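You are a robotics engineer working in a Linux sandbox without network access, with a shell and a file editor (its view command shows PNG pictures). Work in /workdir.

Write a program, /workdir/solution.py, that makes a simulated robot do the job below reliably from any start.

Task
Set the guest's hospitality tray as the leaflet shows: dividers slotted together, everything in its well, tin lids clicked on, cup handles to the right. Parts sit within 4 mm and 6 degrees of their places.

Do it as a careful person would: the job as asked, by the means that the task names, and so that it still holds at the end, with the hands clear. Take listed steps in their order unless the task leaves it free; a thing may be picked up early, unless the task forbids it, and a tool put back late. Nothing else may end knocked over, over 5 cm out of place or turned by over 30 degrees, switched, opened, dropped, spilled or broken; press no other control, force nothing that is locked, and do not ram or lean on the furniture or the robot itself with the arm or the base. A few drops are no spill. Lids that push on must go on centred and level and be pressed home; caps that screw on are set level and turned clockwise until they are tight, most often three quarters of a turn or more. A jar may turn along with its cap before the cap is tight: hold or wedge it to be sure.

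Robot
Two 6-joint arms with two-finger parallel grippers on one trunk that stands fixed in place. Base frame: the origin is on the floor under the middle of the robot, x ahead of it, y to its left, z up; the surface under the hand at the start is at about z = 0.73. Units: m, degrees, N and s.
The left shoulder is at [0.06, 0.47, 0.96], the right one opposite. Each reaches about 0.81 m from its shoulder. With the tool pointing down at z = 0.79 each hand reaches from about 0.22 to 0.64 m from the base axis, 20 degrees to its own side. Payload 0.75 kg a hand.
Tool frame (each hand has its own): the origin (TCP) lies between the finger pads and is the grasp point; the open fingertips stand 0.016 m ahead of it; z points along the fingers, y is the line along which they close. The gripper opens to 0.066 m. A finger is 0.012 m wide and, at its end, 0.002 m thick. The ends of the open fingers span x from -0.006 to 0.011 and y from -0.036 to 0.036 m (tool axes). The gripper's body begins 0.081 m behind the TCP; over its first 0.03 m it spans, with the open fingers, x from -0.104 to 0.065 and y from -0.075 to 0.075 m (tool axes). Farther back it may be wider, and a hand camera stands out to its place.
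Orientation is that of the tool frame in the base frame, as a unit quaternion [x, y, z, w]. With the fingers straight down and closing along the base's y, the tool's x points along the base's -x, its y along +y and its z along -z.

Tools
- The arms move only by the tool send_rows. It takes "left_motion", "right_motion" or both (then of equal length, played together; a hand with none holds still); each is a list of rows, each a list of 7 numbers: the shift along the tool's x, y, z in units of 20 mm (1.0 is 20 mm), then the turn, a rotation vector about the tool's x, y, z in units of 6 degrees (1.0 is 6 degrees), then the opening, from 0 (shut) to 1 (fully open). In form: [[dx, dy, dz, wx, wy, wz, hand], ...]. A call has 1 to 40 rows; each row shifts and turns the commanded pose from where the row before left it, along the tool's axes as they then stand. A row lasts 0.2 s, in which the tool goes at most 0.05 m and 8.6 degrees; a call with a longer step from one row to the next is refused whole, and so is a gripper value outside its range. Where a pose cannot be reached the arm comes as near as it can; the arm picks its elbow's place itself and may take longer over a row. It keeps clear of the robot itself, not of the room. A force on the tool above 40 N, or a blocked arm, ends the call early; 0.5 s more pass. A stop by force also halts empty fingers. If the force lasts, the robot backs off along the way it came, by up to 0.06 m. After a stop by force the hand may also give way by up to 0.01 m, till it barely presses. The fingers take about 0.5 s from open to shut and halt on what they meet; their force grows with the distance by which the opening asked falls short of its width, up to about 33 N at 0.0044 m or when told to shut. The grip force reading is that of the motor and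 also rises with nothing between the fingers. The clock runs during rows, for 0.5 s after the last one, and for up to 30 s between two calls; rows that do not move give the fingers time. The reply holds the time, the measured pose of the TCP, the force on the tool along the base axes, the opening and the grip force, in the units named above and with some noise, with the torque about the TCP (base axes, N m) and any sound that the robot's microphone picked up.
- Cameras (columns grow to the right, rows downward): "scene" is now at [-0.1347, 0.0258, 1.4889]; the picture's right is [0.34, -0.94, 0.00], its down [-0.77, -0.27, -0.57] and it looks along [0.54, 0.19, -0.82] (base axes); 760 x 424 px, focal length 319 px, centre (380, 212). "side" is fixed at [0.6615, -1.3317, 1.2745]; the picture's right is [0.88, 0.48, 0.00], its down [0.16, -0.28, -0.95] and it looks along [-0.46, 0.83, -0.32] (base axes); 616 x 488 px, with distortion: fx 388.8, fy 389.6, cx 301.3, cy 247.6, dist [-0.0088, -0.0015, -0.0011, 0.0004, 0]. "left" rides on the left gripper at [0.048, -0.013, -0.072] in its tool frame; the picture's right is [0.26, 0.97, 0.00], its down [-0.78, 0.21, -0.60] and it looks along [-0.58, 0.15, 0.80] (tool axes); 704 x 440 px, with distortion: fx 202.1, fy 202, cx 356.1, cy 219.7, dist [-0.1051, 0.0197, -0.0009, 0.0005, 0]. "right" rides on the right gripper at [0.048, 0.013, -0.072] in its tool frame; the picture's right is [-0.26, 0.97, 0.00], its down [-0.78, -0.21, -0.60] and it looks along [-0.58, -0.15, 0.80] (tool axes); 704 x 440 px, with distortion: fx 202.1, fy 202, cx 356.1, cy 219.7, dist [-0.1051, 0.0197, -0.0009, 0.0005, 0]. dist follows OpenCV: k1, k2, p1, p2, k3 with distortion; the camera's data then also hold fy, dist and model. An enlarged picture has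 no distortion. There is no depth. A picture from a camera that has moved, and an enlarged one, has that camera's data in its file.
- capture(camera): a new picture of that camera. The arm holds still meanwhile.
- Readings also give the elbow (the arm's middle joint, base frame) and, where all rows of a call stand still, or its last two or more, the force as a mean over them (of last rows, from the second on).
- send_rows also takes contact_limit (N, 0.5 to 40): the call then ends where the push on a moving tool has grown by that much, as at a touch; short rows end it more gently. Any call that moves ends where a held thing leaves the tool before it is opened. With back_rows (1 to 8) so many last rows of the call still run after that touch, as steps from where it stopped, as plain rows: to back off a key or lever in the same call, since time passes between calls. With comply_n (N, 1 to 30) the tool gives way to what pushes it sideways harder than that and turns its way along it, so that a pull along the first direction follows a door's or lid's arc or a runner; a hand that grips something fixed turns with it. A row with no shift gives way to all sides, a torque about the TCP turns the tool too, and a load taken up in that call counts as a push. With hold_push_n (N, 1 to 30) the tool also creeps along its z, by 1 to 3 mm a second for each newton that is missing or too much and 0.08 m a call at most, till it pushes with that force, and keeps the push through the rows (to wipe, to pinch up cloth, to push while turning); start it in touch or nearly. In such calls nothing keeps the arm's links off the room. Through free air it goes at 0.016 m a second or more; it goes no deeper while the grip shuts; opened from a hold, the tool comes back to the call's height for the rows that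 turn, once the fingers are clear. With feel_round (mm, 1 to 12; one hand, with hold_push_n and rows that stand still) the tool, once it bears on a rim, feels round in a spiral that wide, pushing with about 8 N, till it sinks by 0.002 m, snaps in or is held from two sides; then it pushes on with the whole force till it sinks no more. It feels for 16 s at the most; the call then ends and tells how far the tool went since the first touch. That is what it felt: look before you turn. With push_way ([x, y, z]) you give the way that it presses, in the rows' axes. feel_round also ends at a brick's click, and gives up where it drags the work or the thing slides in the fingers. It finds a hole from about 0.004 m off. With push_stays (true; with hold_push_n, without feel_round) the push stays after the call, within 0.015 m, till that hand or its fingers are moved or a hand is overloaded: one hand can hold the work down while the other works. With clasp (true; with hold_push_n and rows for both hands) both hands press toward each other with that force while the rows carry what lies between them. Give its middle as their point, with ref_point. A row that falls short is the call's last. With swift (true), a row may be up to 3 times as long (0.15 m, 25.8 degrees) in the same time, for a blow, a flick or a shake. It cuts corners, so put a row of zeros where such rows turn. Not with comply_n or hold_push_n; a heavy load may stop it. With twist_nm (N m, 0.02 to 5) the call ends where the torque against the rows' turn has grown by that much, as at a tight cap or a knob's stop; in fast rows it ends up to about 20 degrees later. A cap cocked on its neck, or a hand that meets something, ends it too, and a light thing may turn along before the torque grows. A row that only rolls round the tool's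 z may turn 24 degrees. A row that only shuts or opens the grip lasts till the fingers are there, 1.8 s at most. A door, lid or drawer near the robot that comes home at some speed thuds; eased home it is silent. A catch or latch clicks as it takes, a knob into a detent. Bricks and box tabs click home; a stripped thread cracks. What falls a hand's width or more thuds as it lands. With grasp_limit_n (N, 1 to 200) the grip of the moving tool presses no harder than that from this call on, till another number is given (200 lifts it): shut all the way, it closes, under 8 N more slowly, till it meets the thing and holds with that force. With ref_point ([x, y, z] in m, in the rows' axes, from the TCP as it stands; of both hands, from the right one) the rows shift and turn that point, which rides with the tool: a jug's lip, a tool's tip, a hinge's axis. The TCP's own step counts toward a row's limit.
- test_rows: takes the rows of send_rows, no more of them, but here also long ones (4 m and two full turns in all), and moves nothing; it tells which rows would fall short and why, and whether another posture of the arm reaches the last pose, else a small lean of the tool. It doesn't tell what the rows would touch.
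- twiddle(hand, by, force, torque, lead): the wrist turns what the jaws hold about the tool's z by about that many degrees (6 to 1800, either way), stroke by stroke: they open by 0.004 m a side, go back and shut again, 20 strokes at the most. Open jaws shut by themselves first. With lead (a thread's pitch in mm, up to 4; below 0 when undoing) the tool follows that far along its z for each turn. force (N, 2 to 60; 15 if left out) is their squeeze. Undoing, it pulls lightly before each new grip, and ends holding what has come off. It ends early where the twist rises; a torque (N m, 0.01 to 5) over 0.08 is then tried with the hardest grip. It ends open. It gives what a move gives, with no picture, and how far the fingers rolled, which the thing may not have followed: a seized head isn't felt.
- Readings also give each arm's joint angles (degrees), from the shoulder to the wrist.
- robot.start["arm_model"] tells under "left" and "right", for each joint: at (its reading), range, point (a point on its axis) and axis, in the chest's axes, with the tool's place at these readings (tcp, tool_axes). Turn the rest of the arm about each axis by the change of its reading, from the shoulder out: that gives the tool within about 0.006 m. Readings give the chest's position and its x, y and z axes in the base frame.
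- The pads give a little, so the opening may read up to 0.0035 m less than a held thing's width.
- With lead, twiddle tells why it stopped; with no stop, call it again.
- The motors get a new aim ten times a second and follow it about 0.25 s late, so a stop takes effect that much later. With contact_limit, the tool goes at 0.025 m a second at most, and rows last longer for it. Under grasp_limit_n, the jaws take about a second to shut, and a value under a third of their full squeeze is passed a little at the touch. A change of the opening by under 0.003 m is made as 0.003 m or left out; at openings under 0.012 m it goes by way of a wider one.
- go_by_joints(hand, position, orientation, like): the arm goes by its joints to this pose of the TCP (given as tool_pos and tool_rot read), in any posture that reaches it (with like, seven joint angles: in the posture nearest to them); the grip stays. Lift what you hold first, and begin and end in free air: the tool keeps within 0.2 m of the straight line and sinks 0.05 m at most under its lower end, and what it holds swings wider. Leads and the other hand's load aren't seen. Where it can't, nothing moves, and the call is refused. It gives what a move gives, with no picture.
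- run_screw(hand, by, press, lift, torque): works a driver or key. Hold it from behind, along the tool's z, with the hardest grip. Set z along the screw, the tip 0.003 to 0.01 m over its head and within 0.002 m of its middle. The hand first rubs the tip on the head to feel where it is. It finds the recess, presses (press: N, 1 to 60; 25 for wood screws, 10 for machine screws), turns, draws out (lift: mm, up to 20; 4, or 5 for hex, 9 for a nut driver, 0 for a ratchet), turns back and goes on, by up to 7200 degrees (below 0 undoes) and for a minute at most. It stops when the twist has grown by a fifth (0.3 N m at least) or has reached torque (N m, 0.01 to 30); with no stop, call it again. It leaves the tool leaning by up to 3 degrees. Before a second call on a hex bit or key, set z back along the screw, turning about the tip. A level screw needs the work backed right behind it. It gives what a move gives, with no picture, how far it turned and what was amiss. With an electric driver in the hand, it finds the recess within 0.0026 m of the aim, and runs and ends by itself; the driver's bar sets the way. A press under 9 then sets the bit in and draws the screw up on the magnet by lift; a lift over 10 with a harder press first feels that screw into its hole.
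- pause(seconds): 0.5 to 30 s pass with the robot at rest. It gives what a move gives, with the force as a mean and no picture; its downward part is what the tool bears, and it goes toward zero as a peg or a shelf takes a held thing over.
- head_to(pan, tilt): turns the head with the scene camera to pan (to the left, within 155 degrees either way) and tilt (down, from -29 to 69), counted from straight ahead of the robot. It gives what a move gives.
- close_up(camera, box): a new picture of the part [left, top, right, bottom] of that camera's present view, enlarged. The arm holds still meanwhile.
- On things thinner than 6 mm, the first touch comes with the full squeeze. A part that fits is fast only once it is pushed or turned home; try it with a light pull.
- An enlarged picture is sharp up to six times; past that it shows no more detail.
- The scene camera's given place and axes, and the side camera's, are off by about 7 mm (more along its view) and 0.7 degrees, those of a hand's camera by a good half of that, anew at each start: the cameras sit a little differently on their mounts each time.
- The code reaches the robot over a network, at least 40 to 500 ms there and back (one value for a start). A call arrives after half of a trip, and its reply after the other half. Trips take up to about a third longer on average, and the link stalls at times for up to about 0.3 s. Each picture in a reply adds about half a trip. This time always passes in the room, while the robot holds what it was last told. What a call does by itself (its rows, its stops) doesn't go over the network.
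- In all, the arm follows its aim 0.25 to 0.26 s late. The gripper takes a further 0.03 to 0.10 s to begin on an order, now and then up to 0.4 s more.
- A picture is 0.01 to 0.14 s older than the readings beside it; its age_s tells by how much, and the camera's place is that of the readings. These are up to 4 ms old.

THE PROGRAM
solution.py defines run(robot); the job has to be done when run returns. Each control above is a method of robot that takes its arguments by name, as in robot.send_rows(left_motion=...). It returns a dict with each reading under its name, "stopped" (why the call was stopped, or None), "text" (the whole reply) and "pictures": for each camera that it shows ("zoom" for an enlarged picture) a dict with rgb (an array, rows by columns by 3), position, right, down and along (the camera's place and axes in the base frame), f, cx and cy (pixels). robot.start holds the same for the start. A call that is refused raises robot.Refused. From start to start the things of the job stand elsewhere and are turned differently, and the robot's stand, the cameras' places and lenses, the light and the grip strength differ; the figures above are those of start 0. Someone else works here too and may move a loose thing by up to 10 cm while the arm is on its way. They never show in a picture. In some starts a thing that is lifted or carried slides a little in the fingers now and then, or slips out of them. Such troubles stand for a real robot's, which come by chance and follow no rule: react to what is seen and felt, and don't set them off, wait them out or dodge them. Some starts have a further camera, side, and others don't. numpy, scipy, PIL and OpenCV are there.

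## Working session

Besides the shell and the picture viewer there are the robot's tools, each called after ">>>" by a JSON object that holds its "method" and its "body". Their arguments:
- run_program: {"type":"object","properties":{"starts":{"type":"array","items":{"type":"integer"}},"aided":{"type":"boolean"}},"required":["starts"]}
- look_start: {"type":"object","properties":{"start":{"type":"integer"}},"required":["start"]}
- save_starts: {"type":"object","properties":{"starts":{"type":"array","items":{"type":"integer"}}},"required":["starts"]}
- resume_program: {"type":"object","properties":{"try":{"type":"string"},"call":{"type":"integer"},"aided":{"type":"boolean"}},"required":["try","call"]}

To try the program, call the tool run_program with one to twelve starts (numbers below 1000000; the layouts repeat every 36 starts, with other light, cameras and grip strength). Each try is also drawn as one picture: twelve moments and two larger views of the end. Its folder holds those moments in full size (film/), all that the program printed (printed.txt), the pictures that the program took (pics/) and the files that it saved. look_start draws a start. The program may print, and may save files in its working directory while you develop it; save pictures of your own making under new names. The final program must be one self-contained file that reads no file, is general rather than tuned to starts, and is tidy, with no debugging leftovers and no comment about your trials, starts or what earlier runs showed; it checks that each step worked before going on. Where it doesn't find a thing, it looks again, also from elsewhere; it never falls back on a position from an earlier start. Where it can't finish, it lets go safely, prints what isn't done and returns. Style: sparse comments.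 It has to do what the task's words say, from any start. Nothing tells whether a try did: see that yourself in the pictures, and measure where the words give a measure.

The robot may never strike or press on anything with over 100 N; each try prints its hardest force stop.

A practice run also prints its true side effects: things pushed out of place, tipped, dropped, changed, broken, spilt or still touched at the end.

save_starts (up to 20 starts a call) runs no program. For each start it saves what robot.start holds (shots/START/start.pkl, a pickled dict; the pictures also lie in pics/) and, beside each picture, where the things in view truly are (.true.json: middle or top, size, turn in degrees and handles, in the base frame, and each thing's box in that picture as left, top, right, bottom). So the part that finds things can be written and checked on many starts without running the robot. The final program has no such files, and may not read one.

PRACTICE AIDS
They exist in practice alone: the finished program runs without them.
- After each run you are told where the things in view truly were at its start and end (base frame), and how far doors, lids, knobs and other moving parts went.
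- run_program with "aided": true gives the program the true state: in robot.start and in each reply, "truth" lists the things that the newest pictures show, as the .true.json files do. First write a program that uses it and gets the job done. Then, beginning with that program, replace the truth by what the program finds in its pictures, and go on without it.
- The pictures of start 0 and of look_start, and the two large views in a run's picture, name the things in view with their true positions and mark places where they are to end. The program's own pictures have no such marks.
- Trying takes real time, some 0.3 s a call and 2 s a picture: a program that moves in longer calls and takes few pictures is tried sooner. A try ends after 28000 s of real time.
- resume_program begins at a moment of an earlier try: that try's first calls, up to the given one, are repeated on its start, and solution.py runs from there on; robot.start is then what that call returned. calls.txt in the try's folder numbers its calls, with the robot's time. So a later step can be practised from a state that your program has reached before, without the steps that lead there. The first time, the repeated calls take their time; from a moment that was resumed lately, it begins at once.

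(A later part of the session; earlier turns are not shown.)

```bash
cd /workdir && sed -n 260,313p src/80_job.py; cat src/35_kinds.py src/70_world.py
```

```text
            self.view(arm, cup.middle, yaw_of(cup.T) + np.array(sides) * DEG)
            view = self.look(arm, cup, 45)
            trial = copy.copy(cup)
            support = face_handle(trial, *masked(view, view.T, cup.shape, cup.T, in_front(self.world.things, cup, view.T[:3, 3]), 0.025))
            if support > (0.2 if cup.fallen and norm(gap(trial.T, cup.T)[3:]) < 5 * DEG else 0.28):
                cup.T = trial.T
                return self.look(arm, cup)
        raise Trouble("the cup's handle is not to be seen")

    def find_attitude(self, arm, thing):
        """Looks from close by at a fallen thing, which the head may have mistaken."""
        world = self.world
        self.view(arm, thing.middle, distances=(0.17, 0.21, 0.26))
        view = arm.enlarged(apply(thing.T, thing.shape.skin), 45)
        if not world.observe(arm, thing, [view], 0.66):
            others = [t for t in world.things if t is not thing]
            fit = fit_fallen if thing.kind.ring else fit_board
            found, rating = fit(unexplained(view, others), thing.kind, others, *thing.middle[:2], apply(thing.T, thing.shape.skin)[:, 2].min())
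            if rating > 0.45:
                thing.T, thing.cov = found.T, found.cov
            if not world.observe(arm, thing, [view]):
                world.things, world.phantoms = others, world.phantoms + [thing]
                raise Trouble(f"what looked like the {thing.kind.name} is something else")

    def search(self, kind):
        """Looks over the table with the hands' cameras for a thing that the head does not see, first where it was last."""
        world, last = self.world, [t.middle[:2] for t in self.world.lost if t.kind is kind][-1:]
        spots = np.array([(0.35, 0.11), (0.35, 0.31), (0.35, 0.51), (0.6, 0.51), (0.7, 0.31), (0.55, 0.31), (0.55, 0.11)])
        side = np.sign(last[0][1]) if last else 1
        for spot in [*last, *spots * (1, side), *spots * (1, -side)]:
            point, area = np.r_[spot, TABLE], spot + [[-0.17], [0.17]]
            arm = self.ready(self.nearer_arm(point))
            with contextlib.suppress(Stuck):
                self.view(arm, point, distances=(0.3, 0.36))
                view = arm.enlarged(point + corners((-0.13, -0.13, 0), (0.13, 0.13, 0.05)))
                world.find(view, area)
                if last and norm(spot - last[0]) < 0.2:
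                    world.find_lost(view, area)
            if world.spare(kind):
                return
        raise Trouble(f"no {kind.name} is to be seen")

    # Handling

    def holding(self, arm):
        return arm.held and -0.006 < arm.width - arm.held.grip.width < 0.005 and arm.width > 0.0004

    def pick(self, arm, thing, grip, take, keep):
        kind, thing.grip = thing.kind, grip
        self.ready(arm)
        arm.opening = grip.before / SPAN
        tips = apply(thing.T @ take, [(x * MM, y * grip.before / 2, 0.0167) for x in (-2, 8) for y in (-1, 1)])
        across = (thing.T @ keep)[:3, 1]
        back = -(thing.T @ take)[:3, 2] if grip.scoops else unit(UP - across * across[2])


class Grip:
    """A hold at some height and width of a part. One that scoops has a finger go under an edge, which the pinch then turns."""

    def __init__(self, height, width, force, scoops=0):
        self.height, self.width, self.force, self.scoops = height * MM, width * MM, force, scoops
        self.before, self.after = min(SPAN, (scoops or width + 13) * MM), min(SPAN, (14 if scoops else width + 6) * MM)


class Kind:
    """A sort of part: its shape, a ring (radius, height) that shows its colour, and its grips when it stands and when it lies."""

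    def __init__(self, name, shape, ring=None, colour=None, grip=None, loose=1.0, lying=()):
        self.name, self.shape, self.ring, self.colour, self.loose = name, shape, ring, colour, loose * MM
        self.round, self.standing = type(shape) is Turned, [Grip(*grip)] if grip else []
        self.lying = [Grip(*values) for values in lying] or self.standing


def portion(foot, waist, top, height):
    rings, flange = [(r, height) for r in (top, 11.27, 9.97, 4.47)], height - 1.7
    return Turned([(foot, 0), (waist, flange - 0.01), (16.02, flange), (16.02, height)], [(foot, 0.8), (16.02, flange), *rings], [(2, flange - 2)])


CAPSULE, MILK = portion(11.45, 12.88, 16.02, 28.75), portion(12.4, 14.18, 15.5, 26.6)
TIN = Turned([(24.07, 0), (24.07, 49.7), (22.53, 50.05), (22.53, 59.75)],
             [(24.07, 1), (24.07, 49.7), (22.53, 50.07), (22.53, 59.75, 2.2, 2.2), (21.38, 59.751)], [(2, 48), (52, 57)])
LID = Turned([(24.03, 0), (24.03, 14.87)], [(24.03, 0), (24.03, 14.87, 1.76, 1.76)], [(1, 13)])
LID_ON_TIN = Turned([(24.05, -40), (24.05, 14.87)], [(24.03, 14.87, 1.76, 1.76)], [(-40, 13)])
SHUT_TIN = Turned([(24.05, 0), (24.05, 65.37)], [(24.07, 1), (24.03, 65.37, 1.76, 1.76)], [(2, 63)])
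BOWL = Turned([(24.12, 0), (24.22, 8.22), (28.12, 23.71), (28.0, 45.7)], [(24.12, 1.03)], [(2, 7), (11, 21), (26, 43)],
              [(21.03, 4.7, 24.98, 45.7)], (26.54, 45.76, 1.57, 1.14))
BOWL_LID = Turned([(23, 0), (23, 6.3), (28.07, 6.31), (28.07, 9.26), (6.7, 13.3), (7.5, 27.6)],
                  [(7.5, 27.6, 2.7, 2.7), (28.07, 6.32), (28.07, 9.26, 1.2, 1.2)], [(15, 25)])
SAUCER = Turned([(28, 0), (28, 7), (53.3, 18), (53.3, 19.7)], [(53.3, 18), (53.3, 19.7)], [], [(22.35, 11.7, 53.3, 19.7), (20.9, 7.7, 22.35, 11.7)])
CUP_LINES = ([(18.7, 0), (20.55, 5), (24.86, 11), (26.8, 20), (29, 35), (29.44, 56)], [(18.7, 0)], [(6, 54)],
             [(16.73, 5.7, 26.32, 56)], (27.88, 56, 1.56, 1.14))
CUP = Cup(*CUP_LINES)
BODIES = {CUP: Turned(*CUP_LINES)}
BOTTLE = Turned([(27.4, 0), (27.4, 95), (22.5, 115), (13, 130), (13, 139.39), (15.55, 139.4), (15.55, 156.3)],
                [(27.4, 0, 4.4, -4.4), (27.4, 36.2), (27.4, 44.9), (27.4, 78.2), (15.55, 139.4), (15.55, 156.3, 2.4, 2.4)], [(5, 128), (140, 153)])
WHITE, BLUE, WOOD = (0.0, 0.02), (-0.42, -0.58), (0.25, 0.47)
KINDS = {kind.name: kind for kind in [
    Kind("tray", TrayShape()),
    Kind("long divider", Divider(342, CROSSING[0], True), None, WOOD, (27, 4, 40), 0.55, [(30, 4, 40, 22), (17, 34, 20)]),
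    Kind("short divider", Divider(202, CROSSING[1], False), None, WOOD, (27, 4, 40), 0.55, [(30, 4, 40, 22), (17, 34, 20)]),
    Kind("mild capsule", CAPSULE, (13.6, 28.75), (0.45, 0.62), (25, 32, 14), 2.0),
    Kind("strong capsule", CAPSULE, (13.6, 28.75), (0.35, -0.5), (25, 32, 14), 2.0),
    Kind("milk", MILK, (13.3, 26.6), BLUE, (23, 32, 14), 1.3),
    Kind("green tin", TIN, (24.07, 45), (-0.45, -0.05), (42, 48, 25), 0.9),
    Kind("red tin", TIN, (24.07, 45), (0.6, 0.35), (42, 48, 25), 0.9),
    Kind("sugar bowl", BOWL, (26.4, 45.7), WHITE, (38, 56, 25), 1.1),
    Kind("green lid", LID, (15, 14.87), (-0.55, -0.05), (11.5, 48, 20), 0.8),
    Kind("red lid", LID, (15, 14.87), (0.72, 0.35), (11.5, 48, 20), 0.8),
    Kind("shut green tin", SHUT_TIN, (15, 65.37), (-0.55, -0.05), (45, 48, 25), 0.9),
    Kind("shut red tin", SHUT_TIN, (15, 65.37), (0.72, 0.35), (45, 48, 25), 0.9),
    Kind("sugar lid", BOWL_LID, (22, 10.2), WHITE, (23, 15, 25), 1.8),
    Kind("saucer", SAUCER, (42, 19.7), WHITE, (18, 3.3, 30, 16.3), 1.0),
    Kind("cup", CUP, (28, 56), WHITE, (46, 59, 25), 2.0),
    Kind("bottle", BOTTLE, (9, 156.3), BLUE, (149, 31, 40), 0.7, [(62, 54.8, 40)])]}
HOLDERS = {"long divider": (220, 35, 10), "short divider": (130, 35, 10)}


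class Thing:
    """A part as far as it is known; `seat` is its place on the tray once it is there."""

    def __init__(self, kind, T, cov, shape=None):
        self.kind, self.T, self.cov, self.shape = kind, T, cov, shape or kind.shape
        self.seat, self.hidden, self.grip = None, 0.0, None

    @property
    def middle(self):
        return apply(self.T, (0, 0, self.shape.height / 2))

    @property
    def top(self):
        return apply(self.T, self.shape.skin)[:, 2].max()

    @property
    def fallen(self):
        """Whether a loose thing does not stand upright on the table or in its holder."""
        return self.seat is None and (tilt_of(self.T) > 5 * DEG or self.T[2, 3] > TABLE + 0.005 if self.kind.ring else tilt_of(self.T) > 12 * DEG)


class Slot:
    """A place in the tray, or on the part in another slot. `depth` is how far its part goes down once it enters."""

    def __init__(self, name, x, y, z, depth, yaw=0.0, base=None):
        self.kind, self.seat, self.depth = KINDS[name], flat(x * MM, y * MM, z * MM, yaw), depth * MM
        self.base, self.thing, self.on_tray, self.tries, self.turns = base, None, z > 1, 0, turns(self.kind.round)
        self.needs_press = bool(base) and self.kind.shape is LID
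        # A tin's lid that is home shows no lower edge.
        self.hides = self.on_tray * (2.5 if self.needs_press else FOAM - FLOOR if name in HOLDERS else depth) * MM
        # A part that is less high above its seat than this has gone in.
        self.entered = 0.004 if self.needs_press else max(0.0025, (self.kind.round and name != "bottle") * self.hides - 0.0015)

    def holds(self, T):
        """Whether a part at T, in the tray's frame, sits here."""
        miss = gap(T, self.seat)
        return norm(miss[:2]) < 3.2 * MM and miss[2] < 2.6 * MM and tilt_of(T) < 4 * DEG and (self.kind.round or abs(miss[5]) < 4 * DEG)


def leaflet_order():
    slots = [Slot("long divider", 0, CROSSING[1], FLOOR, POSTS - FLOOR), Slot("short divider", CROSSING[0], 0, FLOOR, 34, 90 * DEG)]
    for name in ("strong capsule", "mild capsule"):
        slots += [Slot(name, x, y, FOAM, BLOCK[1][2] - FOAM) for x, y, _ in WELLS[name]]

    def wells(*names):
        return [Slot(name, x, y, FLOOR, FOAM - FLOOR) for name in names for x, y, _ in WELLS[name]]

    def on(base, name, z, depth):
        return Slot(name, *base.seat[:2, 3] / MM, FLOOR + z, depth, base=base)

    green, red, bowl = jars = wells("green tin", "red tin", "sugar bowl")
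    lids = [on(green, "green lid", 50.5, 9.5), on(red, "red lid", 50.5, 9.5), on(bowl, "sugar lid", 39.4, 6.3)]
    saucers = wells("saucer")
    return slots + wells("milk") + jars + lids + saucers + [on(saucer, "cup", 7.7, 4) for saucer in saucers] + wells("bottle")


class World:
    """What is known of the things, and the looking that keeps it true."""

    def __init__(self, link):
        self.link, self.slots = link, leaflet_order()
        self.things, self.lost, self.phantoms, self.fixtures = [], [], [], {}
        self.tray, self.head, self.first, self.ground = None, None, None, None

    def obstacles(self, *without):
        held = [arm.held for arm in self.link.arms]
        return Obstacles([t for t in self.things if t not in without and t not in held], self.fixtures.values())

    def goal(self, slot):
        T = self.tray.T @ slot.seat
        if slot.base:
            T[:2, 3] = apply(slot.base.thing.T, slot.seat[:3, 3] - slot.base.seat[:3, 3])[:2]
        return T

    def forget(self, thing):
        self.things.remove(thing)
        self.lost.append(thing)
        for slot in self.slots:
            if slot.thing is thing:
                slot.thing = None

    def join(self, lid, slot):
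        """Makes one thing of a tin and the lid that has clicked onto it."""
        base, tin = slot.base, slot.base.thing
        tin.kind = base.kind = KINDS["shut " + tin.kind.name]
        tin.shape, tin.T, tin.cov = tin.kind.shape, lid.T @ inv(slot.seat) @ base.seat, lid.cov + spread(0.5, 0.2)
        tin.seat, base.thing, base.tries = inv(self.tray.T) @ tin.T, None, 0
        self.things.remove(lid)
        self.slots.remove(slot)
        return tin, base

    def gapes(self, lid, view):
        return seam(*self.sights(lid, [view], view.T, lid.cov)[0], lid) > 0.13

    def spare(self, kind):
        """The things of a kind that are not yet in their slots."""
        return [t for t in self.things if t.kind is kind and all(slot.thing is not t for slot in self.slots)]

    def follow_tray(self):
        for thing in self.things:
            if thing.seat is not None:
                thing.T = self.tray.T @ thing.seat

    def sights(self, thing, views, C, cov):
        margin = min(0.05, 0.004 + 3 * np.sqrt(np.diag(cov)[:3].max()) + 2 * thing.shape.size * np.sqrt(np.diag(cov)[3:5].max()))
        others = in_front(self.things, thing, C[:3, 3])
        return [masked(view, C, thing.shape, thing.T, others, margin) for view in views]

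    def observe(self, arm, thing, views, least=0.5):
        """Fits a standing thing in a hand's pictures; what differs from the forecast corrects both the thing and the arm."""
        H = -carry(thing.T[:3, 3] - arm.pose[:3, 3]) @ arm.sensitivity()
        pushed = spread(np.array([6, 6, 0.5]), np.array([0.3, 0.3, 2])) + (thing is not self.tray) * spread(np.array([0, 0, 2]), np.array([4, 4, 0]))
        fit = None
        for trial_cov in (thing.cov, thing.cov + pushed):
            trial_S = H @ arm.P @ H.T + trial_cov
            trial = locate(thing.shape.sunk_to(thing.hidden), thing.T, trial_S, self.sights(thing, views, arm.pose @ arm.mount, trial_S))
            if trial.good(least):
                fit, cov, S = trial, trial_cov, trial_S
            if trial.good(0.7):
                break
            least = max(least + 0.1, trial.match + 0.12)
        if fit is None:
            return False
        seen, share = gap(fit.T, thing.T), cov @ np.linalg.inv(S)
        arm.learn(H, S, fit, seen)
        thing.T = nudge(thing.T, share @ seen)
        thing.cov = cov - share @ (S - fit.cov) @ share.T + spread(np.array([0.1, 0.1, 0.05]), np.array([0.01, 0.01, 0.02]))
        if thing.seat is not None:
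            thing.seat = inv(self.tray.T) @ thing.T
        self.follow_tray()
        if arm.held:
            arm.held.T = arm.pose @ arm.hold
        return True

    def observe_hold(self, arm, views):
        """Measures how the held thing sits in the fingers, where it may have slid or pivoted."""
        thing, T = arm.held, arm.pose
        thing.T = T @ arm.hold
        about_pads = carry(arm.hold[:3, 3] - PAD)
        for shift, turn, least in (((0.5, 0.15, 0.5), (0.3, 1, 0.2), 0.62), ((4, 0.6, 4), (2, 10, 2), 0.5)):
            cov = turned(arm.hold_cov + about_pads @ spread(np.array(shift), np.array(turn)) @ about_pads.T, T[:3, :3])
            fit = locate(thing.shape.sunk_to(thing.hidden), thing.T, cov, self.sights(thing, views, T @ arm.mount, cov))
            if fit.good(least):
                thing.T, arm.hold, arm.hold_cov = fit.T, inv(T) @ fit.T, turned(fit.cov, T[:3, :3].T)
                return True
        return False

    def observe_from_head(self, arm):
        """Measures the held thing against the tray with the head's camera, and tells whether the tray is where it was."""
        thing, T = arm.held, arm.pose
        view = self.overview(self.link.panorama(apply(self.tray.T, self.tray.shape.skin)))
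        tray = self.check(view, self.tray, 2, 0.5, True)
        C, cov = self.tray.T @ inv(tray.T) @ view.T, turned(arm.hold_cov, T[:3, :3]) + spread(0.15, 0.02)
        fit = locate(thing.shape.sunk_to(thing.hidden), thing.T, cov, self.sights(thing, [view], C, cov))
        if tray.good(0.6, 150) and fit.good(0.6, 60):
            thing.T, arm.hold, arm.hold_cov = fit.T, inv(T) @ fit.T, turned(fit.cov, T[:3, :3].T)
        return tray.good(0.6, 150) and norm((tray.T - self.tray.T)[:2, 3]) < 3 * MM

    def overview(self, view):
        """A picture of the head's camera, with the arms marked as blind."""
        view.T = view.told if self.head is None else self.head
        for arm in self.link.arms:
            for hull in arm_hulls(arm):
                view.cover(view.blind, apply(inv(view.T), hull))
        return view

    def loose(self):
        held = [arm.held for arm in self.link.arms]
        return [t for t in self.things if t is not self.tray and t.seat is None and t not in held]

    def check(self, view, thing, shift, turn=1, wide=False):
        """Fits a thing near where it is thought to be."""
        sight = masked(view, view.T, thing.shape, thing.T, in_front(self.things, thing, view.T[:3, 3]))
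        shape, cov = thing.shape.sunk_to(thing.hidden), spread(np.array([shift, shift, shift / 2]), np.array([0.3, 0.3, turn]))
        return locate(shape, thing.T, cov, [sight]) if wide else refine(shape, thing.T, thing.T, cov, [sight], (3, 2))

    def hidden_from(self, view, thing):
        """Whether a picture shows too little of a thing's place to tell if it is there."""
        return self.behind_leaflet(view, thing) or self.check(view, thing, 2).shown < 0.15 * view.f[0] * thing.shape.size

    def behind_leaflet(self, view, thing):
        return any(behind_box(apply(inv(T) @ thing.T, thing.shape.skin), apply(inv(T), view.T[:3, 3]), lo - 0.01, hi + 0.01).any()
                   for name, (T, lo, hi) in self.fixtures.items() if name == "leaflet")

    def glance(self, arm):
        """A loose thing that, as the head or a hand sees, no longer stands where it was."""
        def gone(fit):
            return fit.shown >= 18 and fit.match < 0.42

        scene = View(self.link.call("capture", camera="scene")["pictures"]["scene"])
        doubtful = [thing for thing in self.loose() if thing.kind.ring and not thing.fallen]
        for view, closer in ((self.overview(scene), lambda P: self.overview(self.link.panorama(P))), (arm.picture(), arm.enlarged)):
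            for thing in [thing for thing in doubtful if not self.behind_leaflet(view, thing)]:
                fit = self.check(view, thing, 2)
                if gone(fit):
                    fit = self.check(closer(apply(thing.T, thing.shape.skin)), thing, 3, 8, True)
                    if gone(fit):
                        return thing
                if fit.good(0.55, 12):
                    doubtful.remove(thing)

    def survey(self):
        """Finds the tray and the loose things with the head's camera. The arms have to be out of the way."""
        (x0, y0), (x1, y1) = AREA
        view = self.overview(self.link.panorama(np.array([(x, y, z) for y in (y0, y1) for x, z in ((x0 + 0.03, TABLE), (x1, TABLE + 0.15))])))
        fit = find_tray(view, self.things)
        if fit is None or not fit.good(0.5, 300):
            raise Trouble("the tray is not to be seen")
        if self.head is None:
            # The tray lies level on the table, which tells how the camera truly sits.
            level = pose(view.T[:3, 3], flat(0, 0, 0, yaw_of(fit.T))[:3, :3] @ fit.T[:3, :3].T) @ pose(-view.T[:3, 3])
            level = raised(level, TABLE - (level @ fit.T)[2, 3])
            self.head = view.T = level @ view.T
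            fit.T = level @ fit.T
            self.tray = Thing(KINDS["tray"], fit.T, None)
        self.tray.T, self.tray.cov = flat(*fit.T[:2, 3], TABLE, yaw_of(fit.T)), spread(np.array([0.4, 0.4, 0.1]), np.array([0.03, 0.03, 0.08]))
        loose = self.loose()
        self.things = [self.tray] + [t for t in self.things if t is not self.tray and t not in loose]
        self.follow_tray()
        if "leaflet" not in self.fixtures:
            T = find_leaflet(view)
            if T is not None:
                T = flat(*T[:2, 3], TABLE, yaw_of(T)) @ pose(R=rot((0, 24 * DEG, 0)))
                self.fixtures["leaflet"] = T, np.array([0, -Sheet.half, 0]), np.array([0.12, Sheet.half, Sheet.height])
        self.find(view, AREA)
        self.find_seated(view)
        for thing in loose:
            if thing.kind in self.missing() and not any(t.kind is thing.kind and norm(t.middle - thing.middle) < 0.01 for t in self.things):
                (self.things if self.hidden_from(view, thing) else self.lost).append(thing)
        self.first = self.first or view
        self.find_lost(view, AREA, self.first)
        for slot in self.slots:
            if slot.thing and not any(top.base is slot and top.thing for top in self.slots):
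                fit = self.check(view, slot.thing, 1.5, 6)
                moved = gap(fit.T, slot.thing.T)
                if fit.shown >= 40 and not (fit.good(0.42) and norm(moved[:3]) < 3 * MM and (slot.kind.round or abs(moved[5]) < 4 * DEG)):
                    slot.thing = None
        if self.ground is None:
            self.take_stock()

    def find(self, view, area):
        """Adds the missing things that a picture shows."""
        self.things += find_round(view, [kind for kind in self.missing() if kind.ring], self.things, area)
        for kind in self.missing():
            divider = kind.name in HOLDERS and find_divider(kind, view, self.things)
            if divider:
                self.things.append(divider)
                x, y, z = np.array(HOLDERS[kind.name]) * MM
                self.fixtures.setdefault(kind.name, (divider.T, np.array([-x / 2, -y / 2, -0.004]), np.array([x / 2, y / 2, z - 0.003])))

    def find_seated(self, view):
        """Adds the missing things that a picture shows in their slots, or under a thing that it shows there."""
        borne = []
        for slot in self.slots[::-1]:
            thing = Thing(slot.kind, self.tray.T @ slot.seat, spread(1.5, np.array([0.5, 0.5, 2])))
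            thing.seat, thing.hidden = slot.seat, slot.hides
            if slot.kind in self.missing() and not any(t.kind is slot.kind and norm(t.middle - thing.middle) < 0.02 for t in self.things):
                if slot in borne or self.check(view, thing, 1.5, 6).good(0.65, 40):
                    self.things.append(thing)
                    borne.append(slot.base)

    def find_lost(self, view, area, earlier=None):
        """Adds the missing things that a picture shows fallen."""
        for lost in {thing.kind: thing for thing in self.lost}.values():
            if lost.kind in self.missing():
                rest = unexplained(view, self.things, earlier)
                for phantom in self.phantoms:
                    rest.cover(rest.blind, apply(inv(view.T) @ phantom.T, phantom.shape.skin))
                seats = [self.goal(slot)[:3, 3] for slot in self.slots if slot.kind is lost.kind and slot.base and slot.base.thing]
                self.things += filter(None, [find_fallen(rest, lost, self.things, seats, area)])

    def take_stock(self):
        """Notes where the table is sure to be, and that of two like wells the one farther from its parts is filled first."""
        points = np.vstack([apply(self.tray.T, self.tray.shape.skin), *(t.middle for t in self.things)])
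        self.ground = cv2.convexHull(points[:, :2].astype(np.float32))
        for i, (a, b) in enumerate(zip(self.slots, self.slots[1:])):
            parts = [t.middle for t in self.things if t.kind is a.kind is b.kind]
            if parts:
                self.slots[i:i + 2] = sorted((a, b), key=lambda slot: -norm((self.tray.T @ slot.seat)[:3, 3] - np.mean(parts, 0)))

    def missing(self):
        kinds = [slot.kind for slot in self.slots]
        for thing in self.things:
            if thing.kind in kinds:
                kinds.remove(thing.kind)
        return kinds
```

```bash
cd /workdir && cat src/60_plan.py; cat dev/common.py dev/full.py dev/only.py dev/drop.py dev/limit.py; cat tools/brief.sh tools/out.sh
```

```text
PAD = np.array([2.5, 0, 8]) * MM
NEAR_RIM = np.array([-53.3, 0, 18]) * MM
TILTS = np.array([(14, 9), (20, 9), (26, 9), (32, 9), (39, 9), (46, 9), (32, 15), (39, 15), (46, 15), (46, 21)]) * DEG


def gripper_points(opening):
    """Spheres (x, y, z, radius) that outline the hand in the tool's frame."""
    half, balls = opening / 2 / MM, []
    levels, backs, fronts, thicks = (-73, -53, -27, -8, 16.7), (-22, -28, -18, -11, -2), (19, 27, 17, 13, 8), (29, 29, 21, 12, 2.4)
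    for z in (16.7, 11, 4, -4, -13, -22, -32, -43, -53, -66):
        back, front, thick = (np.interp(z, levels, v) for v in (backs, fronts, thicks))
        xs, ys = (np.linspace(a, b, int((b - a) / (6 if z > -25 else 14)) + 2) for a, b in ((back, front), (half, half + thick)))
        balls += [(x, s * y, z, 0) for x in xs for y in ys for s in (-1, 1) if x in xs[[0, -1]] or y in ys[[0, -1]]]
    balls += [(x, y, z, 6) for x in (-17, -1, 15) for y in np.linspace(-71, 71, 11) for z in (-77, -95) if x != -1 or abs(y) > 70]
    casing = (14, -98), (14, -122), (-26, -98), (-26, -122), (-52, -124), (-76, -122), (-84, -114), (-100, -109), (-102, -119), (52, -81)
    balls += [(x, y, z, 16) for x, z in casing for y in (-12, 12)] + [(0, 0, z, 37) for z in (-150, -175, -200)]
    return np.array(balls) * MM


class Obstacles:
    """What the arm must keep off: upright cylinders and boxes."""

    def __init__(self, things, fixtures):
        self.cylinders = []
        self.boxes = [(np.eye(4), np.array([-1, -2, 0]), np.array([2, 2, TABLE - 0.005])),
                      (np.eye(4), np.array([-1, -0.62, 0]), np.array([0.185, 0.62, 0.835]))] + list(fixtures)
        for thing in things:
            if thing.kind.name == "tray":
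                (ox, oy), (ix, iy) = OUTER, INNER
                parts = [((-ox, -oy, 0), (ox, oy, FOAM - 5)), BLOCK]
                for s in (-1, 1):
                    parts += [((s * ix, -oy, 0), (s * ox, oy, POSTS)), ((-ox, s * iy, 0), (ox, s * oy, RIM))]
                self.boxes += [(thing.T, *np.sort(np.array(part) * MM, axis=0)) for part in parts]
            elif isinstance(thing.shape, Divider) or tilt_of(thing.T) > 8 * DEG:
                self.boxes.append((thing.T, thing.shape.skin.min(0), thing.shape.skin.max(0)))
            else:
                self.cylinders += [(*apply(thing.T, (x, 0, top)), r) for x, r, top in thing.shape.tiers if r > 0]

    def distance(self, P):
        P = P.astype(np.float32)
        low, high = P.reshape(-1, 3).min(0) - 0.08, P.reshape(-1, 3).max(0) + 0.08
        best = np.full(P.shape[:-1], 0.08, np.float32)
        for x, y, top, r in self.cylinders:
            if low[0] - r < x < high[0] + r and low[1] - r < y < high[1] + r and top > low[2]:
                side, above = np.hypot(P[..., 0] - x, P[..., 1] - y) - r, P[..., 2] - top
                best = np.minimum(best, np.hypot(np.maximum(side, 0), np.maximum(above, 0)) + np.minimum(np.maximum(side, above), 0))
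        for T, lo, hi in self.boxes:
            box = apply(T, corners(lo, hi))
            if (box.min(0) < high).all() and (box.max(0) > low).all():
                d = np.abs((P - apply(T, (lo + hi) / 2).astype(np.float32)) @ T[:3, :3].astype(np.float32)) - ((hi - lo) / 2).astype(np.float32)
                best = np.minimum(best, np.linalg.norm(np.maximum(d, 0), axis=-1) + np.minimum(d.max(-1), 0))
        return best

    def clearance(self, arm, q, opening, load=None):
        """How far the hand, its load (points in the tool's frame) and the forearm keep off, for each set of angles."""
        balls = gripper_points(opening)
        if load is not None:
            balls = np.vstack([balls, np.c_[load, np.zeros(len(load))]])
        T = arm.truly(q)
        elbow, wrist, _ = arm.chain.links(q)
        wrist_now = T[:, :3, 3] - arm.chain.hand * T[:, :3, 2]
        fore = wrist_now[:, None] + (elbow - wrist)[:, None] * np.linspace(0.1, 0.9, 8)[:, None]
        P = np.concatenate([balls[:, :3] @ np.swapaxes(T[:, :3, :3], 1, 2) + T[:, None, :3, 3], fore], 1)
        return (self.distance(P) - np.r_[balls[:, 3], np.full(8, 0.035)]).min(1)


def arm_hulls(arm):
    """Sets of points whose hulls together hold the arm."""
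    elbow, _, _ = arm.chain.links(arm.q)
    T, ball = arm.pose, unit(np.vstack([corners((-1, -1, -1), (1, 1, 1)), np.eye(3), -np.eye(3)]))
    joints = [arm.chain.base + 0.075 * ball, elbow + 0.07 * ball, apply(T, (0, 0, -arm.chain.hand)) + 0.06 * ball]
    hand = gripper_points(arm.width)
    hand = apply(T, (hand[:, None, :3] + (hand[:, None, 3:] + 0.012) * ball).reshape(-1, 3))
    return [np.vstack(pair) for pair in zip(joints, joints[1:] + [hand])]


def lifted(T, dz):
    T = np.array(T)
    T[..., 2, 3] += dz
    return T


class Grasps:
    """The ways to get a grip on a kind of thing: the tool's pose in the thing's frame as it is taken and once it is held."""

    def __init__(self, kind, grip):
        ways = self.rim if kind.shape is SAUCER else self.sides if kind.ring else self.faces if grip.width < 0.01 else self.edges
        self.take, self.keep, self.cost = (np.array(column) for column in zip(*ways(kind, grip)))

    @staticmethod
    def at(point, R):
        return pose(np.array(point) - R @ PAD, R)

    def faces(self, kind, grip):
        reach, edge = kind.shape.radius - 0.011, UP * kind.shape.height
        for x in np.linspace(-reach, reach, 17):
            for yaw, lean in np.array([(a, b) for a in (0, 180) for b in range(-10, 46, 8)]) * DEG:
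                keep = self.at((x, 0, grip.height), hand_down(yaw, lean))
                cost = (x / 0.1) ** 2 + (lean / 0.55) ** 2
                if grip.scoops:
                    for side, tilt in ((a, b * DEG) for a in (1, -1) for b in (15, 27, 38, 44, 50)):
                        yield pose(edge, rot((-side * tilt, 0, 0))) @ pose((0, side * 0.008, -edge[2])) @ keep, keep, cost + 3 * tilt ** 2
                else:
                    for tilt in np.array([0, 3, -3, 6, -6, 10, -10]) * DEG:
                        yield self.at((x, 0, grip.height), rot((tilt, 0, 0)) @ keep[:3, :3]), keep, cost + abs(tilt) / DEG * 1.5

    def edges(self, kind, grip):
        for x in [x * MM for x in range(-75, 76, 15) if abs(x - kind.shape.slot) > 11]:
            for side, yaw, lean in ((a, b * DEG, c * DEG) for a in (1, -1) for b in (0, 180) for c in (0, 12, 24)):
                R = rot((-side * np.pi / 2, 0, 0)) @ hand_down(yaw, lean)
                keep = self.at((x, side * (0.005 * np.sin(lean) - 0.002), grip.height) - R[:, 2] * 0.0087, R)
                yield keep, keep, (x / 0.06) ** 2 + (lean / 0.3) ** 2

    def rim(self, kind, grip):
        for side, pitch in ((a, b * DEG) for a in (1, -1) for b in (36, 40, 44, 48, 52)):
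            level = np.array([[0, 0, 1], [side, 0, 0], [0, side, 0]])
            take, keep = (pose(NEAR_RIM, rot((0, a, 0)) @ level) @ pose((-0.003, side * y, -0.0062)) for a, y in ((pitch, 0.006), (19 * DEG, 0.001)))
            yield take, keep, ((pitch - 38 * DEG) / (8 * DEG)) ** 2

    def sides(self, kind, grip):
        yaws = [0] if kind.round else [a + b for a in range(-50, 51, 10) for b in (0, 180)]
        leans = (*range(54 * (kind.shape.height - grip.height > 0.05), 61, 6), 70, 80, 90, 105, 120)
        for yaw, lean in np.array([(a, b) for a in yaws for b in leans]) * DEG:
            keep = self.at((0, 0, grip.height), hand_down(yaw, lean))
            yield keep, keep, (min(lean, 1) / 0.45) ** 2 + np.sin(yaw) ** 2


def turns(free):
    """The turns about its own axis that are open to a thing."""
    return np.array([flat(0, 0, 0, a * DEG) for a in (range(0, 360, 10) if free else [0])])


def laying(hold, tilts, well):
    """The hand's poses, in a slot's frame, as it lands a tilted saucer on its far side (that of x), lowers the near rim on
    the open lower finger while it pushes the foot to the far wall of the well, and draws back."""
    def saucer(tilt, far):
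        R = rot((0, tilt, 0))
        P = np.insert(SAUCER.profile, 1, 0, 1) @ R.T * MM
        return pose((far - P[-1, 0], 0, max(-P[0, 2], well - P[1:, 2].min())), R)

    land = saucer(tilts[0], 0.054) @ inv(hold)
    R, contact = land[:3, :3], apply(hold, NEAR_RIM)
    contact[1] = -np.sign(R[2, 1]) * 0.007
    steps = np.linspace((tilts[0], 0.053), (tilts[1], 0.0575), int((tilts[0] - tilts[1]) / (6 * DEG)) + 2)[1:]
    path = [pose(apply(saucer(*step), NEAR_RIM) - R @ contact, R) for step in steps]
    return np.array([land, *path, *(pose((-back, 0, 0)) @ path[-1] for back in (0.005, 0.01, 0.016))])


def rate(arm, T, obstacles, opening, rise, least=1.5 * MM):
    """The cost of working at these poses: infinite out of reach or too near something, and rising towards that.

    A hand that already holds its thing makes do with less room than a plan may count on."""
    shape, T = T.shape[:-2], T.reshape(-1, 4, 4)
    q, ease = arm.joints(T), arm.held is not None
    least -= ease * 2 * MM
    room = np.minimum(arm.room(q), arm.room(arm.joints(lifted(T, rise))) + 1 * DEG) + ease * 1.2 * DEG
    cost = np.full(len(T), np.inf)
    ok = np.flatnonzero((room > 0) & (T[:, 2, 2] < -np.cos(64 * DEG)))
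    if len(ok):
        clear = np.concatenate([obstacles.clearance(arm, q[part], opening) for part in np.array_split(ok, len(ok) // 150 + 1)])
        cost[ok] = np.where(clear > least, 6 * np.exp(-(clear - least) / 0.003) + 3 * np.exp(-room[ok] / (2.5 * DEG)), np.inf)
        cost[ok] += 0.15 * (q[ok, 5] - arm.chain.roll) ** 2 + 0.8 * q[ok, 3] ** 2
    return cost.reshape(shape)


def stride(arm, path, step):
    """A path of joint angles cut into rows of at most this length."""
    T = arm.chain.links(path)[2]
    turn = np.arccos(np.clip((np.einsum("nij,nij->n", T[1:, :3, :3], T[:-1, :3, :3]) - 1) / 2, -1, 1))
    shift, bend = np.linalg.norm(np.diff(T[:, :3, 3], axis=0), axis=1), np.abs(np.diff(np.log(np.maximum(path[:, 2], 0.1))))
    length = np.r_[0, np.cumsum(np.maximum.reduce([shift / step, turn / (7 * DEG), bend / 0.1]) + 1e-9)]
    at = np.linspace(0, length[-1], int(length[-1]) + 2)[1:]
    return np.stack([np.interp(at, length, column) for column in path.T], -1)


def route(arm, T, obstacles, load, floor=0.0, margin=16 * MM):
    """The lowest free way to a pose: up, across (at the height `floor` or above) and down, as rows of joint angles."""
    start, best = arm.pose, (-np.inf, None)
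    opening = max(arm.width, arm.opening * SPAN)
    for rise, pull in sorted(((a, b) for a in (0, 25, 50, 80, 120, 170, 230) for b in (0, 15, 35, 60)), key=lambda c: c[0] + 3 * c[1]):
        level = max(min(start[2, 3], T[2, 3]), floor) + rise * MM
        up, down = (arm.within_reach(lifted([A] * 12, np.linspace(0, max(level - A[2, 3], 0), 12))) for A in (start, T))
        up[0], down[0] = arm.q, arm.joints(T)
        s = np.linspace(0, 1, 30)[:, None]
        across = up[-1] + (down[-1] - up[-1]) * s + np.sin(np.pi * s) * np.array([0, -0.55, 1, 0, -0.45, 0]) * pull * DEG
        path = np.vstack([up, across, down[::-1]])
        clear = obstacles.clearance(arm, path, opening, load)
        P = arm.truly(path)[:, :3, 3]
        ends = [min(clear[i], margin) - 1.5 * MM + 0.15 * np.linalg.norm((P - P[i])[:, :2], axis=1) for i in (0, -1)]
        slack = (clear - np.minimum(margin, np.minimum(*ends))).min() + min(0, arm.room(across[1:-1]).min() + 2 * DEG)
        if slack > best[0]:
            best = slack, (up, across, down[::-1])
        if slack >= 0:
            break
    if best[0] < -0.6 * margin:
        raise Stuck(f"the {arm.name} arm has no free way")
    legs = [stride(arm, leg, step) for leg, step in zip(best[1], (0.02, 0.035, 0.02)) if np.abs(leg[-1] - leg[0]).max() > 0.01 * DEG]
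    return np.vstack([np.vstack([leg, leg[-1]]) for leg in legs])[:-1] if legs else best[1][2][-1:]


import pickle, time, traceback, os
np.set_printoptions(precision=2, suppress=True, linewidth=200)
LOG = open('out.txt', 'w')
def P(*a): LOG.write(' '.join(map(str, a)) + '\n'); LOG.flush()
def mmdeg(d): return np.r_[d[:3] / MM, d[3:] / DEG].round(2)
CALLS = [0]
_call = Link.call
def call(self, name, **kw):
    q0 = [a.pose for a in self.arms]
    r = _call(self, name, **kw); CALLS[0] += 1
    if name in ('capture', 'close_up'):
        for a, T in zip(self.arms, q0):
            if norm(gap(a.pose, T)[:3]) > 0.00035: P('     drift', a.name, mmdeg(gap(a.pose, T)))
    if r.get('stopped') or any(w in r['text'].lower() for w in ('click', 'thud', 'sound', 'crack')): P('   !!', CALLS[0], name, r.get('stopped'), [l for l in r['text'].split('\n') if any(w in l.lower() for w in ('click', 'thud', 'sound', 'crack'))])
    return r
Link.call = call
_locate = locate
NAME = {round(k.shape.size * 1e5 + k.shape.height * 1e7): k.name.split()[-1] for k in KINDS.values()}
NFIT = [0]
def locate(shape, prior, cov, sights, keep=3):
    f = _locate(shape, prior, cov, sights, keep)
    NFIT[0] += 1
    if CALLS[0] > QUIET[0] and not SURVEYING[0]:
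        P('     fit%d c%d %-8s m%.2f n%d d' % (NFIT[0], CALLS[0], NAME.get(round(shape.size * 1e5 + shape.height * 1e7), type(shape).__name__) if hasattr(shape, "height") else "fingers", f.match, f.count), mmdeg(gap(f.T, prior)), 'sd', mmdeg(np.sqrt(np.diag(f.cov)))[:3])
        if isinstance(shape, TrayShape) and f.match < 0.65: pickle.dump((prior, cov, [(v.rgb, v.f, v.c, v.dist, v.told, C, m) for v, C, m in sights]), open('bad%d.pkl' % NFIT[0], 'wb'))
        if SAVE[0]:
            ims = []
            for view, C, mask in sights:
                k = min(3, 700 / max(view.w, view.h))
                im = (255 * (view.rgb / 255.) ** 0.7)
                if mask is not None: im[mask > 0] = im[mask > 0] * 0.7 + (0, 0, 60)
                im = cv2.resize(im.astype(np.uint8), None, fx=k, fy=k, interpolation=cv2.INTER_CUBIC)
                uv, n, J = sample(shape, f.T, view, C, mask, step_for(shape, f.T, view, C, 3))
                if len(uv):
                    o, w = view.edges(uv, n, 2)
                    for p, a, b in zip(uv, o, w):
                        cv2.circle(im, tuple(np.rint(((p + 0.5) * k - 0.5) * 16).astype(int)), 12, (0, 255, 0) if b > 0 and abs(a) < 1 else (255, 0, 0), -1, cv2.LINE_AA, 4)
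                ims.append(im)
            h = max(i.shape[0] for i in ims)
            cv2.imwrite('fit%d.jpg' % NFIT[0], np.hstack([np.pad(i, ((0, h - i.shape[0]), (0, 4), (0, 0))) for i in ims])[..., ::-1])
    return f
QUIET, SAVE = [10 ** 9], [1]
def traced(cls, name, after):
    f = getattr(cls, name)
    def g(self, *a, **k):
        r = f(self, *a, **k); after(self, r, *a, **k); return r
    setattr(cls, name, g)
def _st(arm, r, T, *a, **k): P('    straight c%d err' % CALLS[0], mmdeg(gap(arm.pose @ (arm.hold if arm.held else np.eye(4)), T @ (arm.hold if arm.held else np.eye(4)))), 'F', arm.force, 'w %.1f' % (arm.width / MM))
traced(Arm, 'straight', _st)
traced(Arm, 'grip', lambda arm, r, *a: P('    grip c%d w %.1f f %.1f' % (CALLS[0], arm.width / MM, arm.link.state[arm.name + '_grip_force'])))
traced(Job, 'travel', lambda job, r, arm, T, *a: P('   travel c%d' % CALLS[0], arm.name, T[:3, 3] * 1000, 'err', mmdeg(gap(arm.pose, T))))
traced(Job, 'judge', lambda job, r, arm, thing, slot: P('  PLACED' if slot.thing or slot not in job.world.slots and slot.base.thing else '  MISPLACED', 'c%d' % CALLS[0], slot.kind.name, mmdeg(gap(inv(job.world.tray.T) @ thing.T, slot.seat))[[0, 1, 2, 5]], 'tilt %.1f' % (tilt_of(thing.T) / DEG), 't %.0f' % job.link.state['clock']))
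_pick = Job.pick
def pick(job, arm, thing, grip, take, keep):
    T = thing.T @ take
    P('PICK c%d' % CALLS[0], thing.kind.name, arm.name, thing.T[:3, 3] * 1000, 'w%.0f grasp' % (grip.before / MM), take[:3, 3] * 1000, 'lean %.0f' % (tilt_of(T) / DEG), 'q', np.degrees(arm.joints(T)).round())
    _pick(job, arm, thing, grip, take, keep)
    P('  HELD', mmdeg(gap(arm.hold, inv(keep))), 'w %.1f' % (arm.width / MM))
Job.pick = pick
_put = Job.put
def put(job, arm, slot):
    LAST[0] = arm.held; P('PUT c%d' % CALLS[0], slot.kind.name, slot.seat[:3, 3] * 1000, 'tilt %.0f' % (tilt_of(slot.seat) / DEG)); _put(job, arm, slot)
Job.put = put
_pano = Link.panorama
def panorama(self, *a, **k):
    v = _pano(self, *a, **k)
    if not SURVEYING[0]: return v
    pickle.dump(dict(rgb=v.rgb, f=v.f[0], cx=v.c[0] + .5, cy=v.c[1] + .5, position=v.told[:3, 3], right=v.told[:3, 0], down=v.told[:3, 1], along=v.told[:3, 2]), open('pano.pkl' if not os.path.exists('pano.pkl') else 'pano%d.pkl' % CALLS[0], 'wb'))
    return v
Link.panorama = panorama
STEPS = []
_step = Arm.step
def step_(arm, q, free=True):
    q0 = arm.q.copy(); a0 = None if arm.aim is None else arm.aim.copy()
    _step(arm, q, free)
    STEPS.append(dict(c=CALLS[0], arm=arm.name, q0=q0, want=np.array(q), q=arm.q.copy(), aim=arm.aim.copy(), a0=a0, free=free, held=arm.held and arm.held.kind.name, F=arm.force))
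    if len(STEPS) % 10 == 0: pickle.dump(STEPS, open('steps.pkl', 'wb'))
    if VERBOSE[0]:
        H = arm.hold if arm.held else pose(PAD)
        P('      step c%d' % CALLS[0], 'dq', np.degrees(q - q0), 'miss', np.degrees(arm.q - q), 'xyz', mmdeg(gap(arm.pose @ H, arm.truly(np.array(q)) @ H))[:3], 'F', arm.force, '' if free else 'touch')
Arm.step = step_
VERBOSE = [0]
traced(Job, 'lower', lambda job, r, arm, T, point, *a: P('    lower c%d err' % CALLS[0], mmdeg(gap(arm.pose @ point, T @ point))))
traced(Job, 'sink', lambda job, r, arm, T, *a: P('    sink c%d err' % CALLS[0], mmdeg(gap(arm.pose @ arm.hold, T @ arm.hold)), 'F', arm.force))
traced(Job, 'look_down', lambda job, r, arm, slot: P('    look_down c%d' % CALLS[0], 'thing-goal', mmdeg(gap(arm.held.T, job.world.goal(slot)))[:3], 'tilt %.1f' % (tilt_of(arm.held.T) / DEG), 'w %.1f' % (arm.width / MM)))
traced(Arm, 'push', lambda arm, r, f: P('    push c%d %d' % (CALLS[0], f), 'at', (arm.pose @ (arm.hold if arm.held else np.eye(4)))[:3, 3] * 1000, 'F', arm.force))
LAST = [None]
SURVEYING = [0]
_survey = World.survey
def survey(w):
    SURVEYING[0] = 1
    try: return _survey(w)
    finally:
        SURVEYING[0] = 0
        pickle.dump(dict(things=[(t.kind.name, t.T) for t in w.things], seats=[t.seat for t in w.things], fixtures=w.fixtures, head=w.head), open('world%d.pkl' % CALLS[0] if os.path.exists('world.pkl') else 'world.pkl', 'wb'))
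World.survey = survey
_seam = seam
def seam(view, C, mask, lid):
    r = _seam(view, C, mask, lid)
    eye = apply(inv(lid.T), C[:3, 3])
    P('  SEAM c%d %.3f angle %.0f far %.0f' % (CALLS[0], r, np.degrees(np.arctan2(np.hypot(*eye[:2]) - 0.024, eye[2])), norm(eye) / MM))
    return r
_ff = fit_fallen
def fit_fallen(view, kind, things, x, y, z):
    r = _ff(view, kind, things, x, y, z)
    if r[1] > 0.4: P('  FALLEN c%d' % CALLS[0], kind.name, '%.2f' % r[1], r[0].middle * 1000, 'tilt %.0f' % np.degrees(np.arccos(r[0].T[2, 2])))
    return r
_fb = fit_board
def fit_board(view, kind, things, x, y, z):
    r = _fb(view, kind, things, x, y, z)
    if r[1] > 0.4: P('  FALLEN c%d' % CALLS[0], kind.name, '%.2f' % r[1], r[0].middle * 1000, 'tilt %.0f' % np.degrees(np.arccos(r[0].T[2, 2])))
    return r
_run = run
traced(Job, 'recover', lambda job, r, *a: (QUIET.__setitem__(0, 0), P('SURVEY c%d missing' % CALLS[0], [k.name for k in job.world.missing()], 'open', [i for i, s in enumerate(job.world.slots) if not s.thing][:3])))
traced(Job, 'search', lambda job, r, *a: P('SEARCHED c%d' % CALLS[0]))
_fh = face_handle
def face_handle(cup, *a):
    y = yaw_of(cup.T); r = _fh(cup, *a)
    if not SURVEYING[0]: P('  HANDLE c%d support %.2f turned %.0f' % (CALLS[0], r, wrap(yaw_of(cup.T) - y) / DEG))
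    return r
_att = Job.attempted
def attempted(job, *a):
    r = _att(job, *a)
    if not r and not isinstance(job.upset, Trouble): P(''.join(traceback.format_exception(job.upset)))
    return r
Job.attempted = attempted
traced(Job, 'put_back', lambda job, r, *a: P('PUTBACK c%d' % CALLS[0]))
_check = World.check
def check(w, view, thing, shift, turn=1, wide=False):
    f = _check(w, view, thing, shift, turn, wide)
    if wide or shift != 2 or f.shown >= 18 and f.match < 0.42: P('    check c%d' % CALLS[0], thing.kind.name, 'f%d' % view.f[0], 'm%.2f n%d' % (f.match, f.shown), mmdeg(gap(f.T, thing.T)))
    return f
World.check = check
def run(robot):
    t0 = time.time()
    try: _run(robot)
    except Exception: P(traceback.format_exc())
    P('END c%d real %.0f cpu %.0f' % (CALLS[0], time.time() - t0, time.process_time()))
    pickle.dump(STEPS, open('steps.pkl', 'wb'))
_print = print
def print(*a):
    P('TROUBLE c%d' % CALLS[0], *a)
    if not a[0].startswith('Looking'): _print(*a)
_lo = leaflet_order
def leaflet_order():
    s = _lo()
    for i, x in enumerate(s):
        if i not in ONLY: x.tries = 99
    return s
DROPRNG = []
_travel = Job.travel
def travel(job, arm, T, floor=0.0):
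    t = arm.held
    if t and not DROPRNG: DROPRNG.append(np.random.default_rng(int(abs(job.world.tray.T[0, 3]) * 1e6)))
    rng = DROPRNG[0] if DROPRNG else None
    if t and t.kind.ring and inspect.stack()[1].function in ('put', 'lay') and DROPPED.count(t.kind.name) < 1 + (t.kind.name in ('cup', 'milk', 'saucer')) and DROPPED[-1:] != [t.kind.name] and rng.random() < PDROP:
        DROPPED.append(t.kind.name)
        path = route(arm, T, job.world.obstacles(), apply(arm.hold, t.shape.skin), floor)
        k = min(len(path) - 2, int(len(path) * rng.uniform(0.35, 1.0)))
        if k > 1:
            job.parked.discard(arm)
            rows, at = [], arm.chain.forward(arm.aim)[0]
            for i, q in enumerate(path[:k + 2]):
                d = gap(arm.chain.forward(arm.play.lead(q, 0))[0], at)
                n = int(max(norm(d[:3]) / 0.045, norm(d[3:]) / (8 * DEG))) + 1
                for _ in range(n):
                    rows.append([*(at[:3, :3].T @ d[:3] / n / 0.02), *(at[:3, :3].T @ d[3:] / n / (6 * DEG)), 0 if i < k else min(1, (t.grip.width + 0.02) / SPAN)])
                    at = nudge(at, d / n)
            for i in range(0, len(rows), 40): job.link.call('send_rows', **{arm.name + '_motion': np.array(rows[i:i + 40]).tolist()})
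            arm.aim = None
            job.link.call('send_rows', **{arm.name + '_motion': [[0] * 6 + [min(1, arm.width / SPAN)]] * 2})
            arm.grip(0)
            P('DROP c%d' % CALLS[0], t.kind.name, 'row %d of %d' % (k, len(path)), (arm.pose @ arm.hold)[:3, 3] * 1000, 'w %.1f' % (arm.width / MM))
            raise Trouble('test drop')
    _travel(job, arm, T, floor)
import inspect
DROPPED = []
Job.travel = travel
_fill = Job.fill
def fill(job, slot):
    if slot.tries > 7 or CALLS[0] > LIMIT: slot.tries = 99; P('TROUBLE c%d GAVE UP' % CALLS[0], slot.kind.name); return
    _fill(job, slot)
Job.fill = fill
#!/bin/bash
# brief.sh RUN : troubles and odd placings
for d in /workdir/runs/$1_start*; do echo "== $(basename $d)"; /workdir/tools/out.sh $(basename $d) | grep "DROP\|FALLEN\|MISPLACED\|TROUBLE\|PUTBACK\|SEARCH\|END\|!!\|Error\|HANDLE c[0-9][0-9][0-9]" | sed 's/Looking again: //; s/TROUBLE //' | cut -c1-110 | awk '{k=$0; gsub(/c[0-9]+/,"",k); if (k==p) n++; else {if (n) printf " (+%d)", n; printf "\n%s", $0; n=0}; p=k} END {print ""}' | head -${2:-40}; done
#!/bin/bash
# out.sh START | RUN_startN : prints a log
d=$(ls -d /workdir/runs/*_start$1 2>/dev/null | tail -1); [ -z "$d" ] && d=/workdir/runs/$1
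cat $d/out.txt | sed 's/  */ /g; s/\[ /[/g; s/ \]/]/g' | cut -c1-200
```

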